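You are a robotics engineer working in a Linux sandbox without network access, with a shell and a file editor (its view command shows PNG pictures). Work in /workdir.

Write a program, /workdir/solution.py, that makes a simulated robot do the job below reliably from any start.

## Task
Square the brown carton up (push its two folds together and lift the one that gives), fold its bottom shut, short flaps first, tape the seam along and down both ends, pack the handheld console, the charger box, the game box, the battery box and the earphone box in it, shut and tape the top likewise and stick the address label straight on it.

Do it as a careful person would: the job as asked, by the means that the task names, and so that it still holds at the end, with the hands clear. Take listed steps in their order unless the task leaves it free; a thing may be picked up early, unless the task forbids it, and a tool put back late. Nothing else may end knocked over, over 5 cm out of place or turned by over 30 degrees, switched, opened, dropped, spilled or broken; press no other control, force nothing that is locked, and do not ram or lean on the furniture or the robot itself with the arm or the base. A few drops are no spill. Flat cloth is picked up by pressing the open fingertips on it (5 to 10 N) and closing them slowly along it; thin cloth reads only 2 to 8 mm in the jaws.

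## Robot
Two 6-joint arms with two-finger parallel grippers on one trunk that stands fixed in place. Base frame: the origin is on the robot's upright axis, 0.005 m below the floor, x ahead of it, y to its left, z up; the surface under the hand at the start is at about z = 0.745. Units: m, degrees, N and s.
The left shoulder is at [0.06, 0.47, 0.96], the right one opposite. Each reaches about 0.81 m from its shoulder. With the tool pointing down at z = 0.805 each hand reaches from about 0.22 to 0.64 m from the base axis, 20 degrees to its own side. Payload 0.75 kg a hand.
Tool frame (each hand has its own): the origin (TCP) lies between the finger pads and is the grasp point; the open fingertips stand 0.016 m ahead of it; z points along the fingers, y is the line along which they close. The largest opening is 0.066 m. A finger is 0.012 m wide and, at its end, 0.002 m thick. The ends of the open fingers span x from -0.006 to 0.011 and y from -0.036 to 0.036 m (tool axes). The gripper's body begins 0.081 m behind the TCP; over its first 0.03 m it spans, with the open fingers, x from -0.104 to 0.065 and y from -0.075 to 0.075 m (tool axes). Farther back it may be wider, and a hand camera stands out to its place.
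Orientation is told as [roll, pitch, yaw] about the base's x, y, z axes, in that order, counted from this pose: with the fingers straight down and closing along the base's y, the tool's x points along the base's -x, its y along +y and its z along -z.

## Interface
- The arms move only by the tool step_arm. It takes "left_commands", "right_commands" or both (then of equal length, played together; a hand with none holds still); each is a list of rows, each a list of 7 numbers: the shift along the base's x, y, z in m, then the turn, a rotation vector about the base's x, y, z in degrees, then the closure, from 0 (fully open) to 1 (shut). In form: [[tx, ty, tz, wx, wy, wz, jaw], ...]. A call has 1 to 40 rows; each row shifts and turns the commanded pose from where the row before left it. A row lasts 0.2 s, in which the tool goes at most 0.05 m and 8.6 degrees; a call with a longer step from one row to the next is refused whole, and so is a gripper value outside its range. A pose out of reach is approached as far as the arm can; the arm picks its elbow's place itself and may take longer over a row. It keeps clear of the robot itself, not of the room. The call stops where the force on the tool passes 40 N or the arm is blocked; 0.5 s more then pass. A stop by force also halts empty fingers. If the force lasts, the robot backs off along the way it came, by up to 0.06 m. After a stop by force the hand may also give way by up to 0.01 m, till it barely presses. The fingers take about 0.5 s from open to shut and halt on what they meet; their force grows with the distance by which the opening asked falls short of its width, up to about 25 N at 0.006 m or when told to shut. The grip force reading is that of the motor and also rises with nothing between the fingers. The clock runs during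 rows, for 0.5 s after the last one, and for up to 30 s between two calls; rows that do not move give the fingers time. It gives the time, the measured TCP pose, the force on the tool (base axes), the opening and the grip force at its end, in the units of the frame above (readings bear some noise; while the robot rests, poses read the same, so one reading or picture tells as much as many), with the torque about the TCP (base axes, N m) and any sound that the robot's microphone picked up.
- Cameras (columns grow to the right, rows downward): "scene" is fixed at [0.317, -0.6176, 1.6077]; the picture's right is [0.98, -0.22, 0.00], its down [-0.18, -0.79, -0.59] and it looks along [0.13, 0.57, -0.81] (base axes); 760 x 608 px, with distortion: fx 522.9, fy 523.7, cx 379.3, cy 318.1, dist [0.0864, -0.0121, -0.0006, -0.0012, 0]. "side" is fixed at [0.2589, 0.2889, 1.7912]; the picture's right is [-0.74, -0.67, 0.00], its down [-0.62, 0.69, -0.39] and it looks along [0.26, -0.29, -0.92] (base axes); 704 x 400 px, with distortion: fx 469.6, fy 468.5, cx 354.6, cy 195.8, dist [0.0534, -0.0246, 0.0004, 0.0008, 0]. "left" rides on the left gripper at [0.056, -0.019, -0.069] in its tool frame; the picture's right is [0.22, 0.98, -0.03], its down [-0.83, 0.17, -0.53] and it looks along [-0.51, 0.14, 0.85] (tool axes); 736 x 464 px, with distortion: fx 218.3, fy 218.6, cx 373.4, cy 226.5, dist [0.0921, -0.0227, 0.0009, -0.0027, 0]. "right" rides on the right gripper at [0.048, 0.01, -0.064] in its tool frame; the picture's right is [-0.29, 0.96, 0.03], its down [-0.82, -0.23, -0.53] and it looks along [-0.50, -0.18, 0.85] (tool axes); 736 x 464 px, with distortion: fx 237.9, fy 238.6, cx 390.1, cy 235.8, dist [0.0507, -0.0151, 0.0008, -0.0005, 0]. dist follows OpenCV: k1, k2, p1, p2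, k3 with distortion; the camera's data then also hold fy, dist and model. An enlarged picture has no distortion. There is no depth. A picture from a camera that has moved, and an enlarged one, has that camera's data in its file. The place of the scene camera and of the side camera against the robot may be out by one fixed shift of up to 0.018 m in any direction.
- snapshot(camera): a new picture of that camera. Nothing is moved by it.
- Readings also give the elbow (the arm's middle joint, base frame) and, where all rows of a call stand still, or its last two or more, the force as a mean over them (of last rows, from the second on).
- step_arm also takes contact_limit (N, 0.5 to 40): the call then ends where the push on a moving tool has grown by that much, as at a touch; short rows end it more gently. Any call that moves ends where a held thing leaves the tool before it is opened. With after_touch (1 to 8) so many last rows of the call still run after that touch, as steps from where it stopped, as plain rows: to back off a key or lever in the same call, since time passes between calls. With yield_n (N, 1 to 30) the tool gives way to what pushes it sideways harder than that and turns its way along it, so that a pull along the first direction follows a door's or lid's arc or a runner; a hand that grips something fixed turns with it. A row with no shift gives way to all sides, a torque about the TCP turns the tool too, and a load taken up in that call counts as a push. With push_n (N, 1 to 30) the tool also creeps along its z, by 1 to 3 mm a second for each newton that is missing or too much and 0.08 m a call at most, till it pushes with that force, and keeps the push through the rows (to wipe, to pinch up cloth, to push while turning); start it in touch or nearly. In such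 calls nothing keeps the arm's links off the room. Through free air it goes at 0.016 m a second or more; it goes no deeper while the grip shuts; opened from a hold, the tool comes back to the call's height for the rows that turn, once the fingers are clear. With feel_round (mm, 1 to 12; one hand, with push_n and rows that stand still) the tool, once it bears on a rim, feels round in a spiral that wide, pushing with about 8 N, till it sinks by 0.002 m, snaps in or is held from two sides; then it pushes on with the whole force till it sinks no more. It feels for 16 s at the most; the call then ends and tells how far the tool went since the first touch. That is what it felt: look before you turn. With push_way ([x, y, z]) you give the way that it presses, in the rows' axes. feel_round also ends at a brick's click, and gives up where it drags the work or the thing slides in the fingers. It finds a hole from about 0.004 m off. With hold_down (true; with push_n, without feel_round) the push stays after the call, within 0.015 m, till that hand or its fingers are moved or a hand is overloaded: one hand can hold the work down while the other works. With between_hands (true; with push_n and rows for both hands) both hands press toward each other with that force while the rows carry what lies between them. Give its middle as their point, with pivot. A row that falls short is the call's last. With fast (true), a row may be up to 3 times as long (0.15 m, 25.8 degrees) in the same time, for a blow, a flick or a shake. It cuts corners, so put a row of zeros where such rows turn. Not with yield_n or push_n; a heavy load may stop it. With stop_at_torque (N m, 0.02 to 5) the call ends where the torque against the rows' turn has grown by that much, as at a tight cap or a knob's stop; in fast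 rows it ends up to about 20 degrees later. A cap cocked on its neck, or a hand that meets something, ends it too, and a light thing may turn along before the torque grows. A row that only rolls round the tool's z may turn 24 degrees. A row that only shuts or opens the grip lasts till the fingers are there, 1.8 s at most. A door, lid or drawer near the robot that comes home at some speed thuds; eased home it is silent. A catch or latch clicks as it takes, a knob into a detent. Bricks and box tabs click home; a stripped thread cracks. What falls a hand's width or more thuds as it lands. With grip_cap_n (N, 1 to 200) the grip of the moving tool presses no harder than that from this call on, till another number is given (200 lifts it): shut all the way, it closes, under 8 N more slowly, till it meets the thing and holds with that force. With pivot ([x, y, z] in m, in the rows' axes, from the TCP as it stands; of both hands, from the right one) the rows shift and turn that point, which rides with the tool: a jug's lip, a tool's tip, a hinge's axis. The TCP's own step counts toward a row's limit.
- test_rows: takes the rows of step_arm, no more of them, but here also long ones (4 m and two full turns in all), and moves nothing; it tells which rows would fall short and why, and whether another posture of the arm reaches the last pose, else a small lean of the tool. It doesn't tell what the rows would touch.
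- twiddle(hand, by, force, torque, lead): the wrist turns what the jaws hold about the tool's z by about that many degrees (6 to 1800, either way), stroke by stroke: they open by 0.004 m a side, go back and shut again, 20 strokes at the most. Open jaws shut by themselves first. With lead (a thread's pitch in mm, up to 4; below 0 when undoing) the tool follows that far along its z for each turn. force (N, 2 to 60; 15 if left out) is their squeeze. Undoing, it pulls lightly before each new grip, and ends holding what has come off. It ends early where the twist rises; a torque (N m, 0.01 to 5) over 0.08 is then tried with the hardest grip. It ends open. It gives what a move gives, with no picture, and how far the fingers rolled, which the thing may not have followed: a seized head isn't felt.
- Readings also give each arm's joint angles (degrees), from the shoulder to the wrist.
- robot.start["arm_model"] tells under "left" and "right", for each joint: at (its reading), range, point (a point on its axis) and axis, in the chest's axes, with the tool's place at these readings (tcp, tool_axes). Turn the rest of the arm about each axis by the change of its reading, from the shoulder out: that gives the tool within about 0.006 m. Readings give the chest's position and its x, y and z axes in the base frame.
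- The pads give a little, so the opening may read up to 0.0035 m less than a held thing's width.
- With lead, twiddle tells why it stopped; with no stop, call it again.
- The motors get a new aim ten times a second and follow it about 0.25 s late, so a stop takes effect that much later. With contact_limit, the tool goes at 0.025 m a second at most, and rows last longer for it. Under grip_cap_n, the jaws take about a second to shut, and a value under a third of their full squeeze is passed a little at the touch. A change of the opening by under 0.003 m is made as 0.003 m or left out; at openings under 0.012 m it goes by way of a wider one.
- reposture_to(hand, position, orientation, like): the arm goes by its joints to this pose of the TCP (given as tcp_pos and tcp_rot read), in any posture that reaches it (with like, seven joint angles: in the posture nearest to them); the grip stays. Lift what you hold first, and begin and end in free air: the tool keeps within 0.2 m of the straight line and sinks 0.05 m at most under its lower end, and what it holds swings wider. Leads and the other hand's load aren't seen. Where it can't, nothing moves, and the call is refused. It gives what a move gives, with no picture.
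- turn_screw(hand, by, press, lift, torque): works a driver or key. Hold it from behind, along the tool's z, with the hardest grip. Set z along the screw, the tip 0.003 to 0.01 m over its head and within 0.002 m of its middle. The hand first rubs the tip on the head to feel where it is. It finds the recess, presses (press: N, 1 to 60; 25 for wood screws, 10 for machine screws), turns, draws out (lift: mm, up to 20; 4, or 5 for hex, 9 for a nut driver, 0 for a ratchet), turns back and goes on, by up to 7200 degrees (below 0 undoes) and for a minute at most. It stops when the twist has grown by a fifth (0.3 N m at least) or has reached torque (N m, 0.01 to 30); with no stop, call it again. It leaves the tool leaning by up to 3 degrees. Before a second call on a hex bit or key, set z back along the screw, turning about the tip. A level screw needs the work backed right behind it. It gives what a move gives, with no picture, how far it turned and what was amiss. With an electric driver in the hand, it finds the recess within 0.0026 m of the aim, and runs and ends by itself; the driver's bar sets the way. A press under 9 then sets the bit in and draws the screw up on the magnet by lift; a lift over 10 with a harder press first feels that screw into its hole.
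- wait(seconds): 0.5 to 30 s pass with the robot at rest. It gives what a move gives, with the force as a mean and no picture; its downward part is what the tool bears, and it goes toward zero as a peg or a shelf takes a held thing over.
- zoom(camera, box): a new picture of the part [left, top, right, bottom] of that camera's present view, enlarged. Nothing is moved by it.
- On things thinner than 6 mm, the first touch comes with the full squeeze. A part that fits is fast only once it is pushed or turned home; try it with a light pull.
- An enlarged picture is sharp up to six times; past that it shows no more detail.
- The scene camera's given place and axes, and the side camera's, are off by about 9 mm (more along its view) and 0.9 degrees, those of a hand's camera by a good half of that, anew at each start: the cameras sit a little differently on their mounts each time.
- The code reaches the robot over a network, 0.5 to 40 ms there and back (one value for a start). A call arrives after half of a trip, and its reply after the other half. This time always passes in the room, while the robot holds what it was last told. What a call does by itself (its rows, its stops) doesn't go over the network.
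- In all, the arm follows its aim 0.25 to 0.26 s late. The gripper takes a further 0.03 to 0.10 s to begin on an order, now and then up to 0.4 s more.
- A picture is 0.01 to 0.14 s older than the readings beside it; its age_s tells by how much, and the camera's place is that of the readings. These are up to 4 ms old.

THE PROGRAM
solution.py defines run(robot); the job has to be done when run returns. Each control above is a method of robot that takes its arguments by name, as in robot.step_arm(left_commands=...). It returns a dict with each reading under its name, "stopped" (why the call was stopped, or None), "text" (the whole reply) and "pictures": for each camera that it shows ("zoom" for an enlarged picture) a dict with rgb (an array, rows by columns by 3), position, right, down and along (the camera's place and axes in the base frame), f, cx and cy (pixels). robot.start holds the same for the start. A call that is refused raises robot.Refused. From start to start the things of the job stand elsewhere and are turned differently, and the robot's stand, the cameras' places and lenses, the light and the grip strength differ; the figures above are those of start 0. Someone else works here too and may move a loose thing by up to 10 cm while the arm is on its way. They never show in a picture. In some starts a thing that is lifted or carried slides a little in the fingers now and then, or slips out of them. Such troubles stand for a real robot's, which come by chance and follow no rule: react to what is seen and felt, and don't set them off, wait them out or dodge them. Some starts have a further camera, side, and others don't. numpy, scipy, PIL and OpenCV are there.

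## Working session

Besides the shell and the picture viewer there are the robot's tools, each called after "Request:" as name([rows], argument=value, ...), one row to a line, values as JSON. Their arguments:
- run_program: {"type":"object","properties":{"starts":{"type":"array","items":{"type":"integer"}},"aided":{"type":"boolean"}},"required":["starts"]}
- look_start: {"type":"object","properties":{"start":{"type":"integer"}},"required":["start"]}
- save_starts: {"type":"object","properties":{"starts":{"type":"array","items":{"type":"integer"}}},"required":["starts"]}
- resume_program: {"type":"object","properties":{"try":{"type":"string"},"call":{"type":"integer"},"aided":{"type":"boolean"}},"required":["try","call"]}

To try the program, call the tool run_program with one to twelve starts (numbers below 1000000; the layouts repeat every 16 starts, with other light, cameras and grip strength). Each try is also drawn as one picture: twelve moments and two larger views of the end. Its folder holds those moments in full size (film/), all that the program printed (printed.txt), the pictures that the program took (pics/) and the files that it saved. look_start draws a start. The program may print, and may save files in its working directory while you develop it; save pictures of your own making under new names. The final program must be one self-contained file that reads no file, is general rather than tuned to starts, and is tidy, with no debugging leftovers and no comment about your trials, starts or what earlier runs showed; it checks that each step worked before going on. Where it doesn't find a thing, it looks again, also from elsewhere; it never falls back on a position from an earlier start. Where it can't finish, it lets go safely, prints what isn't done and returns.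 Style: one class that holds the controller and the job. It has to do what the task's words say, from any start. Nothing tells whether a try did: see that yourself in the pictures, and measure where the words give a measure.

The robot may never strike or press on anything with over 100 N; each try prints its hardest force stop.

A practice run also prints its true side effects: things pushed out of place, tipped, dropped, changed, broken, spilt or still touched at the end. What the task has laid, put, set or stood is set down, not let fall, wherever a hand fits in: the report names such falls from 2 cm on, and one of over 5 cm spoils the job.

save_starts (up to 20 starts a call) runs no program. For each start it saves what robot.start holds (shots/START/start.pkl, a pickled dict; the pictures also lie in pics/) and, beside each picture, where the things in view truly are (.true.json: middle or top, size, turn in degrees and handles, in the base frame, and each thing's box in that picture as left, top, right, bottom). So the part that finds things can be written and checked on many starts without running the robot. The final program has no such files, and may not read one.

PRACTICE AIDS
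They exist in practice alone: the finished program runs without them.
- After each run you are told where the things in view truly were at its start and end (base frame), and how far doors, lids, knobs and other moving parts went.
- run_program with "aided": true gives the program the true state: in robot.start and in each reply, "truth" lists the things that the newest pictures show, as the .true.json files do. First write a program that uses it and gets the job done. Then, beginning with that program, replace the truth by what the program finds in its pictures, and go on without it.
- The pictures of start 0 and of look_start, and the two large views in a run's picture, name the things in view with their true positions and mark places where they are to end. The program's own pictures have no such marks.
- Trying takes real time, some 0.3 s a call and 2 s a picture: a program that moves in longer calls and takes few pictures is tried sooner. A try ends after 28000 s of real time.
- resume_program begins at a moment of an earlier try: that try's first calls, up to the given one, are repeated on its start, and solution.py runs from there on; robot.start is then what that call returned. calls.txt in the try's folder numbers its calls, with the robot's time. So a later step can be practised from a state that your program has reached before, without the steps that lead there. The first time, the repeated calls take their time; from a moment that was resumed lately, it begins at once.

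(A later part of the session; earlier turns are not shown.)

```bash
cd /workdir && cat src/a_head.py
```

```text
"""Erects, packs, tapes and labels a carton with two soft-jointed arms.

Places are in the base frame (m) and angles in degrees. A hand's place is the
point midway between its fingertips.
"""
from collections import namedtuple
from contextlib import suppress
from functools import partial

import cv2
import numpy as np
from scipy import sparse
from scipy.optimize import least_squares
from scipy.sparse.csgraph import connected_components
from scipy.spatial.transform import Rotation

X, Y, Z = np.eye(3)
HANDS = ("left", "right")
SIDE = {"left": 1, "right": -1}

# The arms: links, joint ranges, and how the soft joints trail their command.
SHOULDER = {hand: np.array([0.06, 0.47 * SIDE[hand], 0.96]) for hand in HANDS}
UPPER_ARM, FOREARM, HAND, TIP = np.array([0.0595, 0, 0.3]), 0.3, 0.2157, 0.016
MIRROR = {"left": np.array([-1, 1, 1, -1, 1, -1]), "right": np.ones(6)}
LOWEST = np.array([-170, -100, 22, -172, 10, -173])
HIGHEST = np.array([170, 68, 172, 172, 123, 173])
GIVE = np.array([0.35, 0.216, 0.25, 0.65, 0.4, 3.0])  # degrees per N m
SAG = np.array([0, 0.21, 0.11, 0.48, 0.25, 0])  # degrees per N m of the arm's own weight
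STICTION = np.array([0.15, 0.6, 0.42, 0.16, 0.22, 0.2])  # degrees
DRAG = np.array([0.15, 0.8, 1.05, 0.04, 0.17, 0.01])  # N m of friction in the force reading
PLAY = np.array([1.5, 0.3, 0.3, 3, 3, 3])  # degrees by which a joint may be off its reading
DOWN = np.diag([-1.0, 1, -1])
HULL = np.array([(x, side * y, -back) for side in (-1, 1)  # the corners of the open hand, in the tool's axes
                 for x, y, back in ((0, 0.036, 0), (0.02, 0.062, 0.07), (0.02, 0.076, 0.09), (0.065, 0.02, 0.09), (-0.113, 0.025, 0.11))])
BENCH = (0.205, 0.835)  # the robot's own bench: no part of a hand may be both nearer and lower

# Postures (right arm; mirrored for the left) from which the hand cameras see the leaflet and the table.
SURVEY = [(75, -10, 110, -45, 65, 40), (60, 5, 135, -115, 40, 105), (80, 10, 135, -80, 85, 20), (40, 20, 100, -80, 40, -40),
          (80, -5, 120, -85, 60, -130), (0, -25, 140, 45, 25, -150), (-15, 0, 110, 70, 60, -110), (-10, 15, 60, 30, 95, -125),
          (20, 25, 95, 95, 30, -60), (-15, -30, 130, 65, 95, -5), (20, 20, 80, 70, 45, 75), (-5, -25, 135, 105, 45, 125)]

# The carton: its walls and flaps, and the spot (x, y, heading of the seam) where both hands reach it best.
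LONG, SHORT, DEEP, FLAP = 0.224, 0.153, 0.101, 0.075
TALL, LOW = 0.175, 0.104  # the height of its rim when it stands on open flaps, and on shut ones
ABREAST = (0.425, 0.055, -90)

# The tape gun in its own axes: toward the roller, toward the roll's side, and up as it lies.
ROLLER, ROLL, GRIP = np.array([0.1415, -0.0505, 0]), np.array([0.037, 0.009, 0]), np.array([-0.036, -0.017, -0.014])
GUN_WEIGHT = 4.5  # N

BOARD, LABEL = (0.24, 0.34), (0.114, 0.076)

# What is packed: usual size, hue, and berth along and across the seam. Those that share a berth are stacked.
ITEMS = {"handheld console": ((0.121, 0.053, 0.0195), 180, (-0.069, 0)), "charger box": ((0.065, 0.048, 0.034), 220, (0, -0.034)),
         "game box": ((0.07, 0.052, 0.018), 3, (0.069, 0.018)), "battery box": ((0.06, 0.04, 0.02), 47, (0, 0.036)),
         "earphone box": ((0.052, 0.052, 0.026), 130, (0, 0.036))}
SCREEN = (0.485, 0.79, 1)  # the console's screen, as shares of its size
FACES = [[0, 1, 2], [0, 2, 1], [1, 2, 0], [0, 1, 2]]  # the order of an item's sizes: face up, on its side, on its end, face down

# Fitting shapes to pictures: the contrast of a faint edge, and for each round the blur (mm), the step (mm) and the tries kept.
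FAINT, BLURS = 0.2, (7, 3, 1)
ROUNDS = [(7, 8, 40), (7, 6, 30), (7, 5, 30), (3, 4, 20), (3, 3, 12), (3, 3, 8), (3, 2, 6), (1, 2, 4), (1, 1, 2), (1, 1, 1), (1, 0.5, 1), (1, 0.5, 1)]

# Where the hands look from at the carton, and at the gun and the label; and the places at which the left one looks for items.
BOTH_EYES, LEFT_EYE, RIGHT_EYE = {"left": (0.3, 0.28, 1.13), "right": (0.3, -0.22, 1.13)}, {"left": (0.36, 0.42, 1.13)}, {"right": (0.29, -0.31, 1.1)}
SWEEPS = [((0.52, 0.32), (0.52, 0.5)), ((0.36, 0.5), (0.34, 0.2), (0.6, 0.16)), ((0.68, 0.4), (0.3, 0), (0.6, -0.08))]

Aim = namedtuple("Aim", "place axes jaw push", defaults=(None,) * 4)
Arm = namedtuple("Arm", "place axes elbow wrist points hinges")
View = namedtuple("View", "camera place axes focal centre lens rgb")


def unit(v):
    return np.asarray(v, float) / np.linalg.norm(v, axis=-1, keepdims=True)


def lean(a, b, degrees):
    """The direction a, leaned toward the perpendicular direction b."""
    angle = np.radians(degrees)[..., None]
    return np.cos(angle) * a + np.sin(angle) * b


def turn(vector):
    """The matrix of a rotation vector in degrees."""
    return Rotation.from_rotvec(np.radians(vector)).as_matrix()


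def turn_of(matrix):
    return np.degrees(Rotation.from_matrix(matrix).as_rotvec())


def heading(v):
    return np.degrees(np.arctan2(v[1], v[0]))


def wrap(degrees, period=360):
    return (degrees + period / 2) % period - period / 2


def tool(along, closing):
    """Tool axes with the fingers along one direction and closing along another."""
    z = unit(along)
    y = unit(closing - z * np.dot(closing, z))
    return np.column_stack([np.cross(y, z), y, z])


def level(yaw):
    """The level directions along a heading and to the left of it."""
    return lean(X, Y, yaw), lean(Y, -X, yaw)


def facing(way, tilt, roll=0):
    """Tool axes that point down and, by the tilt, along a level way, with the fingers spread across it."""
    return turn(roll * way) @ tool(lean(-Z, way, tilt), np.cross(Z, way))


def outside(spot, size, points):
    """How far points lie outside a level rectangle at a spot."""
    local = (np.asarray(points)[..., :2] - spot[:2]) @ np.transpose(level(spot[2]))[:2]
    return (np.abs(local) - np.divide(size[:2], 2)).max(-1)


def outline(spot, size, count=5):
    """Points (x, y) spread over a level rectangle at a spot."""
    a, b = np.meshgrid(*[np.linspace(-0.5, 0.5, count)] * 2)
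    return spot[:2] + np.column_stack([a.ravel(), b.ravel()]) * size[:2] @ np.array(level(spot[2]))[:, :2]


def size_of(name, item):
    return item[3] * np.array(ITEMS[name][0])[FACES[int(item[7])]]


def forward(hand, q):
    """The arm at joint angles q, with a point on each joint's axis and that axis."""
    base, upper, fore, roll, pitch, spin = turn(np.array([Z, Y, Y, Z, Y, Z]) * np.asarray(q)[:, None])
    upper = base @ upper
    fore = upper @ fore
    roll = fore @ roll
    axes = roll @ pitch @ spin
    elbow = SHOULDER[hand] + upper @ UPPER_ARM
    wrist = elbow + FOREARM * fore[:, 2]
    return Arm(wrist + HAND * axes[:, 2], axes, elbow, wrist,
               np.array([SHOULDER[hand], SHOULDER[hand], elbow, wrist, wrist, wrist]),
               np.array([Z, upper[:, 1], upper[:, 1], fore[:, 2], roll[:, 1], axes[:, 2]]))


def inverse(hand, place, axes):
    """Joint angles for a pose; out of reach, those of the stretched arm."""
    wrist = place - HAND * axes[:, 2] - SHOULDER[hand]
    upper, crank = np.linalg.norm(UPPER_ARM), np.arctan2(UPPER_ARM[0], UPPER_ARM[2])
    bend = np.arccos(np.clip((wrist @ wrist - upper ** 2 - FOREARM ** 2) / (2 * upper * FOREARM), -1, 1))
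    lift = np.arctan2(np.hypot(*wrist[:2]), wrist[2]) - np.arctan2(FOREARM * np.sin(bend), upper + FOREARM * np.cos(bend))
    m = (turn(Z * heading(wrist)) @ turn(Y * np.degrees(lift + bend))).T @ axes
    return np.degrees([np.arctan2(wrist[1], wrist[0]), lift - crank, bend + crank, np.arctan2(m[1, 2], m[0, 2]),
                       np.arccos(np.clip(m[2, 2], -1, 1)), np.arctan2(m[2, 1], -m[2, 0])])


def leeway(q):
    """Degrees by which a posture keeps off the joints' ends and the singular postures."""
    return min(np.min(q - LOWEST), np.min(HIGHEST - q))


def jacobian(arm):
    """Joint torques for a unit force (first three columns) and torque at the fingertips."""
    return np.hstack([np.cross(arm.hinges, arm.place - arm.points), arm.hinges])


def own_weight(arm):
    """Joint torques of the arm's own weight."""
    masses = ((arm.elbow, 8, 2), (arm.wrist, 4, 3), (arm.wrist + 0.1 * arm.axes[:, 2], 8, 6))
    return sum(np.cross(arm.hinges, at - arm.points) @ (-weight * Z) * (np.arange(6) < joints) for at, weight, joints in masses)


def project(view, points):
    """Pixels of points; those behind or beside the camera land far outside the picture."""
    local = (points - view.place).astype(np.float32) @ view.axes.astype(np.float32)
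    depth = np.maximum(local[..., 2], 1e-4)
    x, y = np.clip(local[..., 0] / depth, -9, 9), np.clip(local[..., 1] / depth, -9, 9)
    k1, k2, p1, p2 = view.lens[:4]
    r = np.minimum(x * x + y * y, 3.5)
    gain = 1 + k1 * r + k2 * r * r
    return np.stack([(x * gain + 2 * p1 * x * y + p2 * (r + 2 * x * x)) * view.focal[0] + view.centre[0],
                     (y * gain + 2 * p2 * x * y + p1 * (r + 2 * y * y)) * view.focal[1] + view.centre[1]], -1)


def in_sight(view, points, pixels):
    height, width = view.rgb.shape[:2]
    return ((pixels[..., 0] > 3) & (pixels[..., 0] < width - 4) & (pixels[..., 1] > 3) & (pixels[..., 1] < height - 4)
            & (unit(points - view.place) @ view.axes[:, 2] > 0.5))


def resample(view, points):
    """The colours at a grid of points, and which of these are in the picture."""
    pixels = project(view, points)
    return cv2.remap(view.rgb, pixels, None, cv2.INTER_CUBIC, borderMode=cv2.BORDER_REPLICATE), in_sight(view, points, pixels)


def grid(middle, across, down, half_width, half_height, step):
    a, b = np.meshgrid(np.arange(-half_width, half_width, step), np.arange(-half_height, half_height, step))
    return middle + a[..., None] * across + b[..., None] * down


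def landmarks(view, plane):
    """Features of a picture laid flat on a plane: their places on it, and their descriptors."""
    middle, across, down, half_width, half_height = plane
    points = grid(*plane, 0.001)
    flat, seen = resample(view, points)
    flat = cv2.cvtColor(flat, cv2.COLOR_RGB2GRAY)
    seen &= np.abs(unit(points - view.place) @ np.cross(across, down)) > 0.3
    sift = cv2.SIFT_create(700, 3, 0.025, enable_precise_upscale=True)
    keys = list({key.pt: key for key in sift.detect(flat, seen.astype(np.uint8)) if key.size < 25}.values())
    for key in keys:
        key.angle = 0
    if len(keys) < 10:
        return np.zeros((0, 3)), np.zeros((0, 128))
    keys, codes = sift.compute(flat, keys)
    at = np.array([key.pt for key in keys]) * 0.001 - [half_width, half_height]
    return middle + at @ np.array([across, down]), np.sqrt(codes / np.maximum(codes.sum(1, keepdims=True), 1))


def pair_up(views, marks, flat):
    """Index pairs of the landmarks that two views share."""
    (points_a, codes_a), (points_b, codes_b) = marks
    if len(points_a) and len(points_b):
        unlike = 2 - 2 * codes_a @ codes_b.T
        unlike[(points_a ** 2).sum(1)[:, None] + (points_b ** 2).sum(1) - 2 * points_a @ points_b.T > 0.16 ** 2] = 2
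        b, best = unlike.argmin(1), np.partition(unlike, 1, 1)
        a = np.flatnonzero((best[:, 0] < np.minimum(0.6 * best[:, 1], 0.2)) & (unlike.argmin(0)[b] == np.arange(len(b))))
        if len(a) >= 10:
            rays = [(points - view.place) @ view.axes for view, points in zip(views, (points_a[a], points_b[b[a]]))]
            rays = [ray[:, :2] / ray[:, 2:] for ray in rays]
            agree = (cv2.findHomography(*rays, cv2.RANSAC, 0.005) if flat
                     else cv2.findEssentialMat(*rays, np.eye(3), cv2.RANSAC, 0.99, 0.004))[1]
            if agree is not None and agree.sum() >= 10:
                return np.column_stack([a, b[a]])[agree.ravel() > 0]
    return np.zeros((0, 2), int)


def sightings(views):
    """Landmarks seen from three views or more: each sighting's view, landmark and rough place."""
    leaflet = (np.array([0.8, 0.08, 0.87]), -Y, -unit([0.6, 0, 0.8]), 0.42, 0.28)
    table = (np.array([0.48, 0.03, 0.785]), -Y, -X, 0.62, 0.28)
    marks = [landmarks(view, plane) for plane in (leaflet, table) for view in views]
    first, n = np.cumsum([0] + [len(points) for points, _ in marks]), len(views)
    links = np.vstack([pair_up((views[a % n], views[b % n]), (marks[a], marks[b]), a < n) + first[[a, b]]
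                       for a in range(2 * n) for b in range(a - a % n, a)])
    which = connected_components(sparse.coo_matrix((np.ones(len(links)), links.T), (first[-1],) * 2), False)[1]
    seen_from = np.repeat(np.arange(2 * n) % n, np.diff(first))
    count, distinct = np.bincount(which), np.bincount(np.unique(which * n + seen_from) // n)
    keep = ((count >= 3) & (distinct >= 0.9 * count))[which]
    return seen_from[keep], np.unique(which[keep], return_inverse=True)[1], np.vstack([points for points, _ in marks])[keep]
```

```bash
cd /workdir && cat src/b_core.py
```

```text
class Job:
    """The controller of both arms, their eyes, and the steps of the job."""

    def __init__(self, robot):
        self.robot = robot
        self.now = robot.start
        self.sounds = []
        self.first = {camera: (camera, picture, self.reading(camera) if camera in HANDS else None)
                      for camera, picture in robot.start["pictures"].items()}
        self.fixed = [camera for camera in self.first if camera not in HANDS]
        self.offset = {hand: np.zeros(6) for hand in HANDS}  # true minus read joint angles
        self.mount = {camera: np.zeros(6) for camera in (*HANDS, *self.fixed)}  # true minus given seat (mm, degrees)
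        self.jaw = {hand: 0.0 for hand in HANDS}
        self.load = {hand: 0.0 for hand in HANDS}
        self.squeeze = 200
        self.goal, self.command, self.push, self.way = {}, {}, {}, {}
        for hand in HANDS:
            self.take_over(hand)
        self.table, self.wall, self.boards, self.items, self.packed = None, None, [], {}, {}
        self.carton, self.upright, self.rim, self.taped = None, False, TALL, {TALL: False, LOW: False}
        self.gun_home, self.held, self.label_miss = None, None, None
        # The middles of the parts of the table that are searched first.
        self.sleeve, self.gun, self.label = np.array([[0.45, 0.12, -92, 2], [0.45, -0.27, 0, 0.78], [0.38, -0.39, 0, 0.825]])

    # ------------------------------------------------------------------ arms

    def call(self, control, **arguments):
        reply = getattr(self.robot, control)(**arguments)
        if "left_tcp_pos" in reply:
            self.now = reply
        for line in reply["text"].splitlines():
            if line.startswith("heard:"):
                self.sounds += line[6:].replace(",", " ").split()
        return reply

    def reading(self, hand):
        """The hand's place and axes as the motors tell them."""
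        axes = Rotation.from_euler("xyz", self.now[hand + "_tcp_rot"], degrees=True).as_matrix() @ DOWN
        return self.now[hand + "_tcp_pos"] + TIP * axes[:, 2], axes

    def joints(self, hand):
        return inverse(hand, *self.reading(hand)) + self.offset[hand]

    def pose(self, hand):
        return forward(hand, self.joints(hand))

    def width(self, hand):
        return self.now[hand + "_width"]

    def force(self, hand):
        """The force on the hand, without its load and the joints' friction."""
        arm = self.pose(hand)
        friction = DRAG + [0, 0.085 * abs(own_weight(arm)[1]), 0, 0, 0, 0]
        phantom = np.linalg.lstsq(jacobian(arm), self.way[hand] * friction, rcond=None)[0][:3]
        return self.now[hand + "_wrist_force"] + phantom + self.load[hand] * Z

    def lead(self, hand, q):
        """The TCP command under which the arm stands at q, given its load, push and way of motion."""
        arm = forward(hand, q)
        torque, weight = jacobian(arm)[:, :3] @ (self.push[hand] + self.load[hand] * Z), own_weight(arm)
        stiction = STICTION + [0, 0.07 * abs(weight[1] - torque[1]), 0, 0, 0, 0]
        arm = forward(hand, q - self.offset[hand] - SAG * weight + stiction * self.way[hand] + GIVE * torque)
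        return arm.place - TIP * arm.axes[:, 2], arm.axes

    def take_over(self, hand):
        """Starts afresh from where the arm has come to rest under its weight."""
        self.goal[hand] = self.joints(hand)
        self.push[hand] = np.zeros(3)
        self.way[hand] = np.clip(SAG * own_weight(self.pose(hand)) / STICTION, -1, 1)
        self.command[hand] = self.lead(hand, self.goal[hand])

    def trim(self, hand, share=0.6):
        """Corrects the book-kept command by where the arm stands in free air."""
        (place, axes), (seen_place, seen_axes) = self.command[hand], self.lead(hand, self.joints(hand))
        self.command[hand] = place + share * (seen_place - place), turn(share * turn_of(seen_axes @ axes.T)) @ axes

    def play(self, paths):
        """Runs lists of (joint angles, jaw, push), one for each hand that moves, side by side."""
        for hand, path in paths.items():
            postures = np.array([self.goal[hand]] + [step[0] for step in path])
            if min(map(leeway, postures)) < min(0, leeway(postures[0]) - 1) or np.abs(np.diff(postures, axis=0)).max() > 40:
                raise RuntimeError(f"the {hand} hand cannot get to {forward(hand, postures[-1]).place.round(2)}")
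        rows = {hand: [] for hand in paths}
        for i in range(max(map(len, paths.values()))):
            steps = {}
            for hand, path in paths.items():
                q, self.jaw[hand], self.push[hand] = path[min(i, len(path) - 1)]
                self.way[hand] = np.clip(self.way[hand] + (q - self.goal[hand]) / 0.08, -1, 1)
                self.goal[hand] = q
                (old_place, old_axes), (place, axes) = self.command[hand], self.lead(hand, q)
                steps[hand], self.command[hand] = np.r_[place - old_place, turn_of(axes @ old_axes.T)], (place, axes)
            parts = 1 + int(max(max(np.linalg.norm(s[:3]) / 0.0499, np.linalg.norm(s[3:]) / 8.55) for s in steps.values()))
            for hand in paths:
                rows[hand] += [[*(steps[hand] / parts).tolist(), float(self.jaw[hand])]] * parts
        for i in range(0, max(map(len, rows.values())), 40):
            reply = self.call("step_arm", grip_cap_n=self.squeeze, **{hand + "_commands": rows[hand][i:i + 40] for hand in rows})
            stopped = reply["stopped"] or "".join(line for line in reply["text"].splitlines() if "out of reach" in line)
            if stopped:
                for hand in HANDS if "force" in stopped else paths:
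                    self.take_over(hand)
                raise RuntimeError(f"the arms were stopped: {stopped}")

    def path(self, hand, aims, shares, wristwise=False):
        """Postures along straight lines through the aims; shares tells for each leg how far along it each one lies."""
        q, jaw, push, path = self.goal[hand], self.jaw[hand], self.push[hand], []
        for aim, leg in zip(aims, shares):
            start = forward(hand, q)
            place, axes = (old if new is None else new for old, new in zip(start[:2], aim))
            end, end_push = inverse(hand, place, axes), push if aim.push is None else aim.push * np.ones(3)
            jaw, swing = jaw if aim.jaw is None else aim.jaw, turn_of(axes @ start.axes.T)
            for share in leg:
                at = start.place + share * (place - start.place)
                between = q + share * (end - q) if wristwise else inverse(hand, at, turn(share * swing) @ start.axes)
                for _ in range(5 * wristwise):
                    arm = forward(hand, between)
                    slope = jacobian(arm)[:3, :3]
                    between[:3] += np.degrees(np.linalg.solve(slope @ slope.T + 1e-4 * np.eye(3), slope @ (at - arm.place)))
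                    between[2] = max(between[2], min(q[2], end[2], 50))
                path.append((between, jaw, push + share * (end_push - push)))
            q, push = end, end_push
        return path

    def move(self, left=None, right=None, speed=0.1, spin=30, wristwise=False):
        """Takes the hands through their aims, leg by leg together, at so many m and degrees a second at most.

        Wristwise, the wrist's joints turn evenly; otherwise the tool does."""
        aims = {hand: aim if isinstance(aim, list) else [aim] for hand, aim in zip(HANDS, (left, right)) if aim is not None}
        seconds = np.zeros(max(map(len, aims.values())))
        for hand in aims:
            ends = [(self.goal[hand], None, self.push[hand])] + self.path(hand, aims[hand], [[1]] * len(seconds))
            for i, ((q, _, push), (end, _, end_push)) in enumerate(zip(ends, ends[1:])):
                a, b = forward(hand, q), forward(hand, end)
                swing = max(np.linalg.norm(turn_of(b.axes @ a.axes.T)), np.abs(end - q).max() * (1 if wristwise else 0.6))
                seconds[i] = max(seconds[i], np.linalg.norm(b.place - a.place) / speed, swing / spin, np.linalg.norm(end_push - push) / 20)
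        shares = [np.linspace(0, 1, 2 + int(time / 0.201))[1:] for time in seconds]
        self.play({hand: self.path(hand, aims[hand], shares, wristwise) for hand in aims})

    def fly(self, left=None, right=None, speed=0.2, spin=38):
        """A move through free air, which ends at rest and corrects the command by what is read there."""
        aims = {hand: (aim if isinstance(aim, list) else [aim]) + [Aim()] for hand, aim in zip(HANDS, (left, right)) if aim is not None}
        self.move(**aims, speed=speed, spin=spin, wristwise=True)
        for hand in aims:
            self.trim(hand)

    def together(self, pairs, **pace):
        """Takes both hands through a list of (left aim, right aim)."""
        self.move(*map(list, zip(*pairs)), **pace)

    def shifted(self, hand, by, jaw=None):
        """The aim that lies so far from the present one, without any push."""
        return Aim(forward(hand, self.goal[hand]).place + by, None, jaw, 0)

    def grip(self, hand, jaw, seconds=0.8):
        self.move(**{hand: [Aim(jaw=jaw)] * round(seconds / 0.2)})

    def clasp(self, hand, what, width, slack, squeeze=200):
        """Shuts the hand on a thing that should be about so wide."""
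        self.squeeze = squeeze
        self.grip(hand, 1, 1.2)
        if abs(self.width(hand) - width) > slack:
            raise RuntimeError(f"the {hand} hand has missed {what}")
        self.load[hand] = 1

    def release(self, hand):
        self.load[hand], self.squeeze = 0, 200
        self.grip(hand, max(0.0, 1 - (self.width(hand) + 0.011) / 0.066))

    def withdraw(self):
        """Sets down what each hand holds and lifts it clear of the work, as far as it can get."""
        for hand in HANDS:
            with suppress(RuntimeError):
                while self.load[hand] and self.width(hand) > 0.001 and self.force(hand)[2] < 6 and self.pose(hand).place[2] > self.table + 0.012:
                    self.move(**{hand: self.shifted(hand, -0.008 * Z)})
            with suppress(RuntimeError):
                self.release(hand)
            for _ in range(4):
                place, inward = self.pose(hand).place, np.interp(self.goal[hand][2], (35, 55), (0.045, 0.01))
                with suppress(RuntimeError):
                    if place[2] < 1:
                        self.fly(**{hand: Aim(place + 0.065 * Z + inward * unit(SHOULDER[hand] + 0.3 * X - place), push=0)}, speed=0.1)

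    # ------------------------------------------------------------------ cameras

    def shoot(self, camera, at=None, half=None):
        """A picture with the pose read beside it; a fixed camera's may be enlarged round a place."""
        if at is None:
            picture = self.call("snapshot", camera=camera)["pictures"][camera]
        else:
            whole = self.view(*self.first[camera])
            size = np.array(whole.rgb.shape[1::-1])
            reach = np.minimum(whole.focal[0] * half / np.linalg.norm(at - whole.place) * size / size[1], size / 2)
            middle = np.clip(project(whole, at), reach, size - reach)
            picture = self.call("zoom", camera=camera, box=[int(edge) for edge in (*(middle - reach), *(middle + reach))])["pictures"]["zoom"]
        return camera, picture, self.reading(camera) if camera in HANDS else None

    def view(self, camera, picture, reading):
        """The picture with the camera's true place and axes."""
        place = np.array(picture["position"])
        axes = Rotation.from_matrix(np.column_stack([picture["right"], picture["down"], picture["along"]])).as_matrix()
        shift, twist = self.mount[camera][:3] / 1000, turn(self.mount[camera][3:])
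        if reading is None:
            place, axes = place + shift, twist @ axes
        else:
            arm = forward(camera, inverse(camera, *reading) + self.offset[camera])
            place, axes = arm.place + arm.axes @ ((place - reading[0]) @ reading[1] + shift), arm.axes @ twist @ reading[1].T @ axes
        return View(camera, place, axes, (float(picture["f"]), float(picture.get("fy", picture["f"]))),
                    (float(picture["cx"]), float(picture["cy"])), [float(k) for k in picture.get("dist", [0] * 4)], picture["rgb"])

    def adjust(self, shots):
        """Finds the joints' offsets and the cameras' seats under which all pictures show the same room.

        Returns for each camera how many of its sightings agree."""
        views = [self.view(*shot) for shot in shots]
        seen_from, which, rough = sightings(views)
        places, axes = (np.array(column) for column in list(zip(*views))[1:3])
        rays = np.einsum("ni,nij->nj", unit(rough - places[seen_from]), axes[seen_from])
        noise = np.array([max(0.5 / view.focal[0], 0.0006) for view in views])[seen_from]
        guess = np.column_stack([np.bincount(which, column) for column in rough.T]) / np.bincount(which)[:, None]
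        points = guess.copy()
        unknowns = [(hand, self.offset[hand], i, spread) for hand in HANDS for i, spread in enumerate(PLAY)]
        unknowns += [(camera, seat, i, spread * (1 if camera in HANDS else 2)) for camera, seat in self.mount.items()
                     for i, spread in enumerate((5, 5, 5, 0.4, 0.4, 0.4))]
        prior = np.array([spread ** -2.0 for *_, spread in unknowns])
        for step in range(25):
            views = [self.view(*shot) for shot in shots]
            places, axes = (np.array(column) for column in list(zip(*views))[1:3])
            if step % 8 == 0:
                effect = np.zeros((len(views), 6, len(unknowns)))
                for k, (camera, values, i, _) in enumerate(unknowns):
                    values[i] += 0.01
                    for v in (v for v, view in enumerate(views) if view.camera == camera):
                        moved = self.view(*shots[v])
                        effect[v, :, k] = np.r_[moved.place - places[v], np.radians(turn_of(moved.axes @ axes[v].T))] / 0.01
                    values[i] -= 0.01
            seen = np.einsum("nij,nj->ni", axes[seen_from], rays)
            reach = points[which] - places[seen_from]
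            miss = unit(reach) - seen
            error, tolerance = np.linalg.norm(miss, axis=1) / noise, max(1.2, 40 * 0.75 ** step)
            weight = (1 / (1 + (error / tolerance) ** 2) / noise / tolerance)[:, None, None]
            by_point = weight * (np.eye(3) - seen[:, :, None] * seen[:, None]) / np.linalg.norm(reach, axis=1)[:, None, None]
            by_view = np.concatenate([-by_point, weight * np.cross(np.eye(3), seen[:, None])], 2)
            a = np.column_stack([(by_view @ effect[seen_from]).reshape(-1, len(unknowns)), (weight[:, 0] * miss).ravel()])
            b = sparse.bsr_matrix((by_point, which, np.arange(len(which) + 1)))
            firmness = np.tile(100.0 * np.eye(3), (len(points), 1, 1))
            np.add.at(firmness, which, by_point @ by_point)
            coupling = b.T @ a
            coupling[:, -1] += 100 * (points - guess).ravel()
            follow = np.linalg.solve(firmness, coupling.reshape(len(points), 3, -1)).reshape(coupling.shape)
            normal = a.T @ a - coupling.T @ follow
            now = np.array([values[i] for _, values, i, _ in unknowns])
            change = -np.linalg.solve(normal[:-1, :-1] + np.diag(prior), normal[:-1, -1] + prior * now)
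            points -= (follow @ np.r_[change, 1]).reshape(-1, 3)
            for (_, values, i, _), by in zip(unknowns, change):
                values[i] += by
        return {camera: int(sum(views[v].camera == camera for v in seen_from[error < 2])) for camera in self.mount}
```

```bash
cd /workdir && sed -n 1,378p src/d_job.py
```

```text
    # ------------------------------------------------------------------ squaring up

    def achieve(self, step, see, done, failure, tries=4):
        """Repeats a step till it is seen to have worked."""
        while not done():
            if not tries:
                raise RuntimeError(failure)
            tries -= 1
            try:
                step()
            except RuntimeError as mishap:
                failure = str(mishap)
                self.withdraw()
            see()

    def pressing(self, hand, place, force=0, toward=0):
        """The aim of nearly shut fingertips on a level surface; they lean out as far as the reach needs, and toward an obstacle."""
        reach = (place - SHOULDER[hand]) * [1, 1, 0] + toward
        return Aim(place, facing(unit(reach), np.interp(np.linalg.norm(reach), (0.47, 0.68), (0, 38))), 0.75, -force * Z)

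    def on_table(self, spot, height=0.0):
        """The place above a spot, with the level directions along its heading and to the left of that."""
        return np.array([spot[0], spot[1], self.table + height]), *level(spot[2])

    def roomiest(self):
        """The spot for the flat carton that leaves the fingers room beside the boards and the tape roll."""
        def room(spot):
            middle, u, away = self.on_table(spot)
            fingers = np.array([middle + along * u + aside * away for along in (-0.125, 0.273) for aside in (-0.038, 0, 0.038)])
            card = outline(np.r_[(middle + 0.075 * u)[:2], spot[2]], (0.375, 0.25), 9)
            gaps = [outside(board, BOARD, points).min() + spare for board in self.boards for points, spare in ((fingers, 0), (card, 0.012))]
            return min(0.024, np.linalg.norm(fingers - roll, axis=1).min() - 0.068, 0.595 - np.linalg.norm(fingers[4] - SHOULDER["right"]), *gaps)

        middle, a, b = self.on_table(self.gun)
        roll, best = middle + ROLL @ np.array([a, b, Z]), np.array([0.46, 0.11, -90])
        spots = best + np.mgrid[-0.08:0.03:0.02, -0.05:0.05:0.004, -20:21:4].reshape(3, -1).T
        merits = [room(spot) - np.sum(((spot - best) * [0.8, 0.8, 0.002]) ** 2) for spot in (self.sleeve[:3], *spots)]
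        return self.sleeve[:3] if merits[0] > max(merits) - 0.005 else spots[np.argmax(merits[1:])]

    def make_room(self):
        """Slides the flat carton to where the fingers can get down beside both folds."""
        def pressing(spot, height, force):
            middle, u, _ = self.on_table(spot, height)
            return self.pressing("left", middle - 0.05 * u, force), self.pressing("right", middle + 0.2 * u, force)

        for _ in range(3):
            start, end = self.sleeve[:3], self.roomiest()
            if np.abs((end - start) * [1, 1, 0.002]).max() < 0.005:
                return
            self.fly(*pressing(start, 0.04, 0))
            self.together([pressing(start, 0.01, 0), *[pressing(spot, 0.01, 5) for spot in np.linspace(start, end, 4)],
                           pressing(end, 0.01, 0), pressing(end, 0.05, 0)], speed=0.05, spin=15)
            self.sleeve[:3] = end
            self.see_sleeve()

    def open_sleeve(self):
        """Pushes the two folds together and lifts the right one, which gives."""
        def beside(apart, height, force=0, lift=0.0):
            middle, u, _ = self.on_table(self.sleeve, height)
            return (Aim(middle - (0.117 + apart) * u + lift / 10 * Z, facing(u, 12), 0, force * u - min(force, 10) * Z),
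                    Aim(middle + (0.267 + apart) * u + (lift + 0.001) * Z, facing(-u, -8), 0, -force * u - min(force, 3) * Z))

        self.make_room()
        self.fly(*beside(0.006, 0.08))
        self.fly(*beside(0.006, 0.02), speed=0.1)
        self.together([beside(0.006, 0.001), [Aim(push=-5 * Z)] * 2], speed=0.03)
        heights = [self.pose(hand).place[2] - 0.001 for hand in HANDS]
        if max(heights) > min(self.table + 0.005, min(heights) + 0.0035):
            raise RuntimeError("the fingers are not down beside the folds")
        self.table = np.mean(heights)
        self.together([beside(0, 0.001, 2), beside(0, 0.001, 22)], speed=0.03)
        self.together([beside(0, 0.001, force, lift) for force, lift in ((25, 0.006), (28, 0.012), (29, 0.017), (20, 0.019))], speed=0.015)
        self.together([self.at_folds(self.sleeve, *stage) for stage in ((10, 17), (14, 15), (20, 13))], speed=0.04, spin=15)
        if np.linalg.norm(self.pose("left").place - self.pose("right").place) < 0.36:
            raise RuntimeError("a fold has slipped from the fingers")
        self.raise_sleeve()

    def at_folds(self, spot, angle, force=0, apart=0.0):
        """The aims of the hands at the lower left and the upper right fold of the opened carton."""
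        middle, u, _ = self.on_table(spot)
        foot = middle - (0.117 + apart) * u + max(0.003, angle / 10000) * Z
        top = middle + (0.117 + apart) * u + 0.15 * lean(u, Z, angle) - 0.006 * Z
        way = unit(top - foot)
        return Aim(foot, facing(u, max(12, angle - 48)), 0, force * way), Aim(top, facing(-u, np.interp(angle, (30, 80), (-8, 10))), 0, -force * way)

    def raise_sleeve(self):
        """Raises the walls between both hands and slides the carton, first sideways and then ahead, to where both reach it best."""
        start, rest = self.sleeve[:3], max(self.sleeve[3], 30)
        end = np.array([0.465, np.clip(start[1] - 0.03, 0.04, 0.08), -90])
        self.together([self.at_folds(start + np.clip(2 * share - X, 0, 1) * (end - start), max(angle, rest), force)
                       for angle, force, share in ((30, 10, 0), (40, 8, 0.25), (55, 7, 0.6), (70, 6, 0.9), (82, 5, 1))], speed=0.04, spin=15)
        self.call("wait", seconds=3)
        self.together([self.at_folds(end, max(angle, rest), force) for angle, force in ((65, 2), (50, 1), (36, 0))], speed=0.05)
        self.move(self.shifted("left", 0.1 * Z + 0.02 * Y), self.shifted("right", 0.06 * Z - 0.03 * Y))
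        self.sleeve = np.r_[end, rest]

    def centre_sleeve(self):
        """Sees that the opened carton lies clear of the robot's bench and within both hands' reach."""
        def slide():
            self.fly(*[[aim._replace(place=aim.place + 0.08 * Z), aim] for aim in self.at_folds(self.sleeve, self.sleeve[3], 0, 0.012)], speed=0.12)
            self.raise_sleeve()

        def there():
            return np.all(np.abs(self.sleeve[:3] - (0.478, 0.06, -90)) < (0.026, 0.05, 7))

        self.achieve(slide, self.see_sleeve, there, "the carton does not slide into place")

    def square_sleeve(self):
        """Holds the lowest flap down and bends the walls past square, so that they spring back to square."""
        self.centre_sleeve()
        middle, u, away = self.on_table(self.sleeve)
        flap, holding = middle - 0.113 * away + 0.03 * u, facing(away, 49)

        def at_wall(angle, off=0.0):
            return Aim(middle + (0.116 + off) * u + 0.15 * lean(u, Z, angle) - np.interp(angle, (32, 44), (0.009, 0.018)) * lean(u, Z, max(angle, 90)),
                       facing(-u, np.interp(angle, (55, 125), (8, 45))), 0)

        angle = self.sleeve[3]
        self.fly([Aim(flap - 0.05 * away + 0.14 * Z, holding), Aim(flap - 0.012 * away + 0.03 * Z)], at_wall(angle + 8, 0.035))
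        self.move([Aim(flap + 0.016 * Z), Aim(flap + 0.01 * Z, push=-13 * Z)], at_wall(angle, 0.012), speed=0.05)
        self.move(right=[at_wall(a) for a in np.linspace(angle, 139, 14)], speed=0.08)
        self.call("wait", seconds=5)
        self.move(right=[at_wall(a) for a in np.linspace(130, 70, 7)])
        self.move([Aim(flap + 0.02 * Z, push=0), Aim(flap + 0.08 * Z - 0.025 * away), Aim(flap + 0.17 * Z - 0.07 * away)], self.shifted("right", 0.05 * u + 0.05 * Z))
        self.sleeve[3] = 88

    def stand_up(self):
        """Takes the lying carton by its upper near flap and stands it on its far end."""
        middle, u, away = self.on_table(self.sleeve)
        edge = middle + (self.rim - DEEP / 2) * away
        flap, axes = middle + SHORT * lean(u, Z, self.sleeve[3]) + 0.002 * Z - 0.1 * away - 0.015 * u, tool(lean(away, u, 32), Z)

        def carried(angle, lift):
            end, _, across = self.on_table(ABREAST)
            share = angle / 90
            turned = turn((share * (ABREAST[2] - self.sleeve[2]) + 10 * np.sin(np.pi * share)) * Z) @ turn(-1.02 * angle * u)
            return Aim(edge + share * (end - (SHORT / 2 + 0.009) * across - edge) + lift * Z + turned @ (flap - edge), turned @ axes)

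        self.fly([Aim(flap - 0.06 * away + 0.07 * Z, axes, 0.2), Aim(flap - 0.046 * away)])
        self.move(Aim(flap), speed=0.07)
        self.clasp("left", "the flap", 0.004, 0.003)
        self.move([carried(*stage) for stage in ((15, 0), (40, 0), (65, 0.01), (90, 0.03))])
        self.move(carried(90, 0.003), speed=0.05)
        self.release("left")
        self.move(self.shifted("left", 0.05 * Z - 0.04 * u, 0.2))

    # ------------------------------------------------------------------ flaps

    def fold_short_flaps(self):
        """Folds both short flaps at once, then bends them far in so that they stay down."""
        if self.rim == LOW:
            self.bring_to(ABREAST, 2.2)
        middle, e, _ = self.on_table(self.carton, self.rim - 0.002)

        def spread(angle):
            inward = level(self.carton[2] + np.interp(angle, (8, 25), (self.carton[3], 0)))[0]
            return [Aim(middle - side * LONG / 2 * e + 0.058 * lean(Z, side * inward, angle) - 0.005 * lean(side * inward, -Z, angle),
                        facing(side * inward, np.interp(angle, (15, 50), (86, 60))), 0) for side in (1, -1)]

        def pointed(angle, radius=0.055):
            tilt = np.interp(angle, (90, 150), (25, 12))
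            return [Aim(middle - LONG / 2 * way + radius * lean(Z, way, angle) - 0.002 * lean(way, -Z, angle) + 0.02 * np.cross(Z, e),
                        turn(15 * e) @ tool(lean(-Z, way, tilt), -e), 1) for way in (e, -e)]

        self.fly(*[[aim._replace(place=aim.place + 0.05 * Z), aim] for aim in spread(-30)])
        self.together([spread(angle) for angle in range(-15, 40, 10)], speed=0.025)
        self.together([spread(angle) for angle in (*range(45, 100, 10), 95, 95, 70, 45, 20)], speed=0.06)
        self.fly(*pointed(0, 0.085))
        self.together([pointed(angle) for angle in range(20, 151, 10)], speed=0.06)
        self.call("wait", seconds=8)
        self.together([pointed(angle) for angle in range(135, 0, -20)])
        self.carton[3:6] = 0, 84, 84

    def clamp(self, spot, height, apart=0.0, force=0):
        """The aims of the shut hands against the carton's end walls; they lean clear of upright short flaps, and the right one rolls back as far as its reach needs."""
        middle, e, _ = self.on_table(spot, height)

        def against(way, tilt, roll):
            return Aim(middle - (LONG / 2 + 0.004 + apart) * way, turn(roll * e) @ tool(lean(-Z, way, tilt), -e), 1, force * way)

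        rolls = np.arange(12, 61, 4)
        bends = [inverse("right", *against(-e, 44, roll)[:2])[2] for roll in rolls]
        return against(e, 24 if self.carton[4] > 45 else 44, -10), against(-e, 44, np.interp(58, bends, rolls))

    def slide_to(self, spot):
        """Slides and turns the carton between both hands."""
        start, height = self.carton[:3], min(self.rim - 0.023, 0.135)
        self.fly(*map(list, zip(self.clamp(start, height + 0.13, 0.025), self.clamp(start, height, 0.018))))
        self.together([self.clamp(start, height), *[self.clamp(at, height, 0, 10) for at in np.linspace(start, spot, 8)],
                       self.clamp(spot, height), self.clamp(spot, height, 0.02)], speed=0.06, spin=25)
        self.carton[:3] = spot
        self.fly(*self.clamp(spot, height + 0.13, 0.025))

    def bring_to(self, spot, slack=1.0):
        def there():
            return np.all(np.abs(self.carton[:3] - spot) / slack < (0.011, 0.011, 3.5))

        self.achieve(partial(self.slide_to, spot), self.see_carton, there, "the carton does not slide into place")

    def aslant(self):
        """The spot for taping: clear of the gun's board and of the robot's bench, and so near that the right shoulder can lift the gun at both ends."""
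        for y in np.arange(0.414, 0.5, 0.003):
            reach = np.array([np.sqrt(max(0.3 ** 2, 0.535 ** 2 - y ** 2)), y])
            spot = np.r_[SHOULDER["right"][:2] + reach, heading(reach) - 90]
            if outside(self.boards[0], BOARD, outline(spot, (LONG, SHORT))).min() > 0.02:
                break
        return spot

    def fold_long_flaps(self):
        """Folds both long flaps at once and holds them down till their creases have set."""
        middle, e, across = self.on_table(self.carton, self.rim + 0.002)

        def spread(angle, off=0.0):
            return [Aim(middle + along * e - (SHORT / 2 + off) * way + FLAP * lean(Z, way, angle) - 0.022 * lean(Z, way, max(angle, 17 - tilt) + 13),
                        facing(way, tilt), 0) for way, along, tilt in ((-across, -0.062, 58), (across, -0.015, 27))]

        first = min(self.carton[6:]) - 5
        self.fly(*[[aim._replace(place=aim.place + 0.035 * Z), aim] for aim in spread(first, 0.02)])
        self.together([spread(angle) for angle in np.linspace(first, 90, 16)] + [[Aim(push=-10 * Z)] * 2], speed=0.06)
        self.call("wait", seconds=8)
        self.together([[Aim(push=0)] * 2] + [spread(angle) for angle in (70, 45, 20)])
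        self.carton[6:] = 45

    # ------------------------------------------------------------------ tape

    def at_gun(self, tilt, height=0.0, back=0.0, jaw=None, leaning=0):
        """The aim at which the right hand, tilted toward the roller, has the handle of the lying gun; it may lean away from the label feeder."""
        middle, a, b = self.on_table(self.gun, 0.037 + height)
        axes = turn(-leaning * a) @ tool(lean(-Z, a, tilt), -b)
        return Aim(middle + GRIP @ np.array([a, b, Z]) - leaning / 4000 * b - back * lean(-Z, a, tilt), axes, jaw)

    def take_gun(self, tilt):
        self.fly(right=[self.at_gun(tilt, 0.1, 0.07, 0.45, 9), self.at_gun(tilt, 0.02, 0.07, 0.45, 9)])
        self.see_gun(glance=True)
        self.fly(right=self.at_gun(tilt, 0, 0.07, 0.45, 9), speed=0.1)
        self.move(right=[self.at_gun(tilt, 0, 0, 0.45, 9), self.at_gun(tilt, 0, 0, 0.58, 8), self.at_gun(tilt)], speed=0.06, spin=12)
        self.clasp("right", "the tape gun", 0.0217, 0.003)
        hand, (middle, a, b) = self.pose("right"), self.on_table(self.gun, 0.037)
        self.held = (middle - hand.place) @ hand.axes, hand.axes.T @ np.column_stack([a, b, Z])
        self.load["right"] = GUN_WEIGHT / 2

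    def shift_gun(self, spot):
        self.take_gun(5)
        self.move(right=self.at_gun(5, 0.008))
        self.gun[:3] = spot
        self.move(right=self.at_gun(5, 0.008), speed=0.04, spin=12)
        self.leave_gun(5)

    def bring_gun_to(self, spot):
        """Sees that the gun lies at a spot, or a little ahead of it."""
        def there():
            return np.all(np.abs(self.gun[:3] - spot - (0.012, 0, -3)) < (0.021, 0.02, 8))

        self.see_gun()
        self.achieve(partial(self.shift_gun, spot), self.see_gun, there, "the tape gun is out of place")

    def see_gun_in_hand(self):
        hand = self.pose("right")
        place, axes = hand.place + hand.axes @ self.held[0], hand.axes @ self.held[1]
        self.fly(self.vantage("left", np.array([0.4, 0.1, 1.08]), place))
        found, score = fit(self.look(place, 0.18, HANDS), partial(loose_shape, gun_body(), place, axes), np.zeros(6), (0.025, 0.003, 0.012, 2, 20, 2))
        if score < 0.15:
            raise RuntimeError("the tape gun has slipped")
        self.held = (place + axes @ found[:3] - hand.place) @ hand.axes, self.held[1] @ turn(found[3:])

    def rolling(self, along, height, tilt, push=0 * Z):
        """The aim that sets the gun's roller so far along the seam and above the rim, with its handle tilted toward the near end."""
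        middle, e, across = self.on_table(self.carton, self.rim + height)
        gun = np.column_stack([lean(-Z, e, tilt), lean(e, Z, tilt), -across])
        axes = gun @ self.held[1].T
        roller = middle + along * e
        place = roller - gun @ ROLLER - axes @ self.held[0]
        torque = (np.cross(roller - place, push) + np.cross(roller + gun @ (0.7 * ROLL - ROLLER) - place, GUN_WEIGHT * Z)) @ across
        lever = torque / max(18, self.now["right_finger_force"])  # a long one pries the fingers apart, so the hand has to turn farther
        return Aim(place, turn(np.interp(abs(lever), (0.0167, 0.054), (0, 12)) * np.sign(lever) * across) @ axes, 1, push)

    def upending(self, share, lift=0.0):
        """The aim that tips the gun up about its roller, at its place on the board: a weak grip cannot hold it level."""
        middle, a, b = self.on_table(self.gun, 0.037 + lift)
        lying, toe = np.column_stack([a, b, Z]), ROLLER + [0.008, -0.008, -0.029]
        gun = turn(-share ** 2 * (20 + self.gun[2]) * Z) @ turn(45 * share * b) @ turn(55 * share ** 2 * a) @ lying
        axes = gun @ self.held[1].T
        return Aim(middle + (lying - gun) @ toe - axes @ self.held[0], axes, 1, 0)

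    def tape(self):
        """Fetches the gun from where the hand clears the robot's bench, tapes the seam and lays the gun back."""
        tilt, home = 28 if self.rim == TALL else 35, self.gun_home
        self.bring_to(self.aslant())
        self.bring_gun_to(np.r_[home[:2] + max(0, 0.435 - home[0]) * level(home[2])[0][:2], min(home[2], 3)])
        self.take_gun(tilt)
        self.move(right=[self.upending(share) for share in np.linspace(0.2, 1, 5)], spin=25)
        self.load["right"] = GUN_WEIGHT
        try:
            self.move(right=self.upending(1, 0.1))
            self.fly(right=self.rolling(0.15, 0.03, -12))
            self.see_gun_in_hand()
            self.roll_tape()
        finally:
            if self.width("right") > 0.015:
                self.return_gun(tilt)

    def return_gun(self, tilt):
        hand, (middle, e, across) = self.pose("right"), self.on_table(self.carton)
        along = (hand.place + hand.axes @ (self.held[0] + self.held[1] @ ROLLER) - middle) @ e
        clear = self.rolling(along, 0.05, np.interp(along, (-0.15, 0.15), (20, -10)))
        for nearer in (0, 0.04, 0.08):
            with suppress(RuntimeError):
                self.move(right=clear._replace(place=clear.place - nearer * across))
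                break
        self.fly(self.shifted("left", 0.07 * Z + 0.03 * Y))
        self.fly(right=[self.rolling(0.15, 0.06, -10), self.upending(1, 0.1), self.upending(1, 0.02)])
        self.load["right"] = GUN_WEIGHT / 2
        self.move(right=[self.upending(share, 0.004) for share in np.linspace(1, 0, 6)], speed=0.06, spin=25)
        self.leave_gun(tilt)

    def roll_tape(self):
        """Rolls tape up the far end, along the seam and down the near end, while the left hand holds the flaps shut."""
        middle, e, across = self.on_table(self.carton, self.rim + 0.006)
        astride, aside = middle - 0.05 * e, middle - 0.045 * e + 0.057 * across
        self.fly(Aim(astride + 0.08 * Z, facing(e, 35), 0), self.rolling(0.14, -0.01, -45))
        self.move([Aim(astride + 0.02 * Z), Aim(astride, push=-14 * Z)], speed=0.06)
        pace = dict(speed=0.04, spin=20)
        self.move([Aim(), Aim(push=6 * e - 14 * Z)], [self.rolling(0.127, -0.016, -58), self.rolling(0.125, -0.016, -58, -7 * e)], **pace)
        self.move(right=self.rolling(0.125, -0.05, -58, -7 * e), **pace)
        self.move(right=[self.rolling(0.125, -0.05, -45, -6 * e), self.rolling(0.125, 0.004, -45, -6 * e)], **pace)
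        self.move(Aim(push=-14 * Z), [self.rolling(0.128, 0.006, -40), self.rolling(0.125, 0.028, -20), self.rolling(0.092, 0.026, 8)], **pace)
        self.move(right=[self.rolling(0.092, 0.016, 10), self.rolling(0.092, 0.016, 10, -8 * Z)], **pace)
        self.move(right=self.rolling(0.112, 0.016, 10, -7 * Z), **pace)
        self.move(right=[self.rolling(0.114, 0.026, 10), self.rolling(0.092, 0.026, 10), self.rolling(0.092, 0.016, 10, -8 * Z)], **pace)
        self.move(right=self.rolling(0.05, 0.016, 10, -8 * Z), **pace)
        self.move(Aim(astride + 0.03 * Z, push=0), speed=0.05)
        self.fly(Aim(aside + 0.03 * Z, facing(lean(across, -e, 25), -35), 0.4))
        self.move([Aim(aside + 0.003 * Z), Aim(aside, push=-15 * Z)], speed=0.05)
        self.move(right=[self.rolling(-0.06, 0.016, 15, -8 * Z), self.rolling(-0.095, 0.016, 22, -8 * Z)], **pace)
        self.move(right=[self.rolling(-0.12, 0.016, 28, -7 * Z), self.rolling(-0.134, 0.006, 42), self.rolling(-0.135, -0.022, 54)], **pace)
        self.move(Aim(push=-7 * e - 16 * Z), self.rolling(-0.125, -0.024, 56, 7 * e), **pace)
        self.move(right=self.rolling(-0.125, -0.004, 56, 7 * e), **pace)
        self.move(right=[self.rolling(-0.135, -0.004, 54), self.rolling(-0.135, -0.018, 56), self.rolling(-0.125, -0.02, 58, 7 * e)], **pace)
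        self.move(right=self.rolling(-0.125, -0.05, 58, 7 * e), **pace)
        self.move(right=[self.rolling(-0.125, -0.052, 45, 6 * e), self.rolling(-0.127, -0.052, 33, 4 * e)], **pace)
        self.move(Aim(push=-14 * Z), self.rolling(-0.15, -0.05, 33), **pace)
        self.carton[4:] = 90

    def leave_gun(self, tilt):
        self.load["right"] = 0
        self.move(right=self.upending(0), speed=0.03)
        self.grip("right", 0.58)
        self.move(right=[self.at_gun(tilt, 0, 0, 0.5, 9), self.at_gun(tilt, 0, 0.07, 0.5, 9), self.at_gun(tilt, 0.1, 0.07, 0.5, 9)], spin=15)

    # ------------------------------------------------------------------ packing

    def lay_down(self):
        """Lifts the carton between both hands, at its centre of gravity, and rolls it onto its far wall."""
        def rolled(spot, roll, height, apart=0.0, force=0):
            middle, e, _ = self.on_table(spot, height)
            return [Aim(middle - (LONG / 2 + 0.003 + apart) * way, turn(roll * e) @ tool(lean(-Z, way, 56), -e), 1, force * way) for way in (e, -e)]

        self.bring_to(ABREAST)
        start, end = self.carton[:3] - 0.004 * X, ABREAST + 0.03 * X
        self.fly(*map(list, zip(rolled(start, 25, 0.22, 0.04), rolled(start, 66, 0.135, 0.025), rolled(start, 66, 0.113, 0.02))))
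        self.together([rolled(start, 66, 0.113), rolled(start, 66, 0.113, 0, 20), rolled(start, 66, 0.13, 0, 20)], speed=0.05)
        self.together([rolled(end, roll, 0.15, 0, 20) for roll in range(51, -25, -15)], spin=25)
        self.together([rolled(end, -24, 0.081, 0, 20), rolled(end, -24, 0.081), rolled(end, -24, 0.081, 0.012), rolled(end, -20, 0.11, 0.025)], speed=0.05)
        self.fly(*rolled(end, -10, 0.21, 0.04))
        self.sleeve = np.r_[end + 0.012 * X, 90]

    def splay_long_flaps(self):
        """Bends the long flaps far out, to make room for the hand."""
        def pulling(angle, radius=0.058):
            middle, e, across = self.on_table(self.carton, self.rim + 0.002)
            return [Aim(middle + 0.006 * e + SHORT / 2 * way + radius * lean(Z, way, angle), tool(lean(-Z, side * e, 33) + out * across, across), 1)
                    for way, side, out in ((across, 1, 0.32), (-across, -1, 0.1))]

        self.bring_to(ABREAST, 1.4)
        self.fly(*pulling(-12, 0.11))
        self.together([pulling(angle) for angle in np.linspace(-22, 112, 11)], speed=0.08)
        self.call("wait", seconds=8)
```

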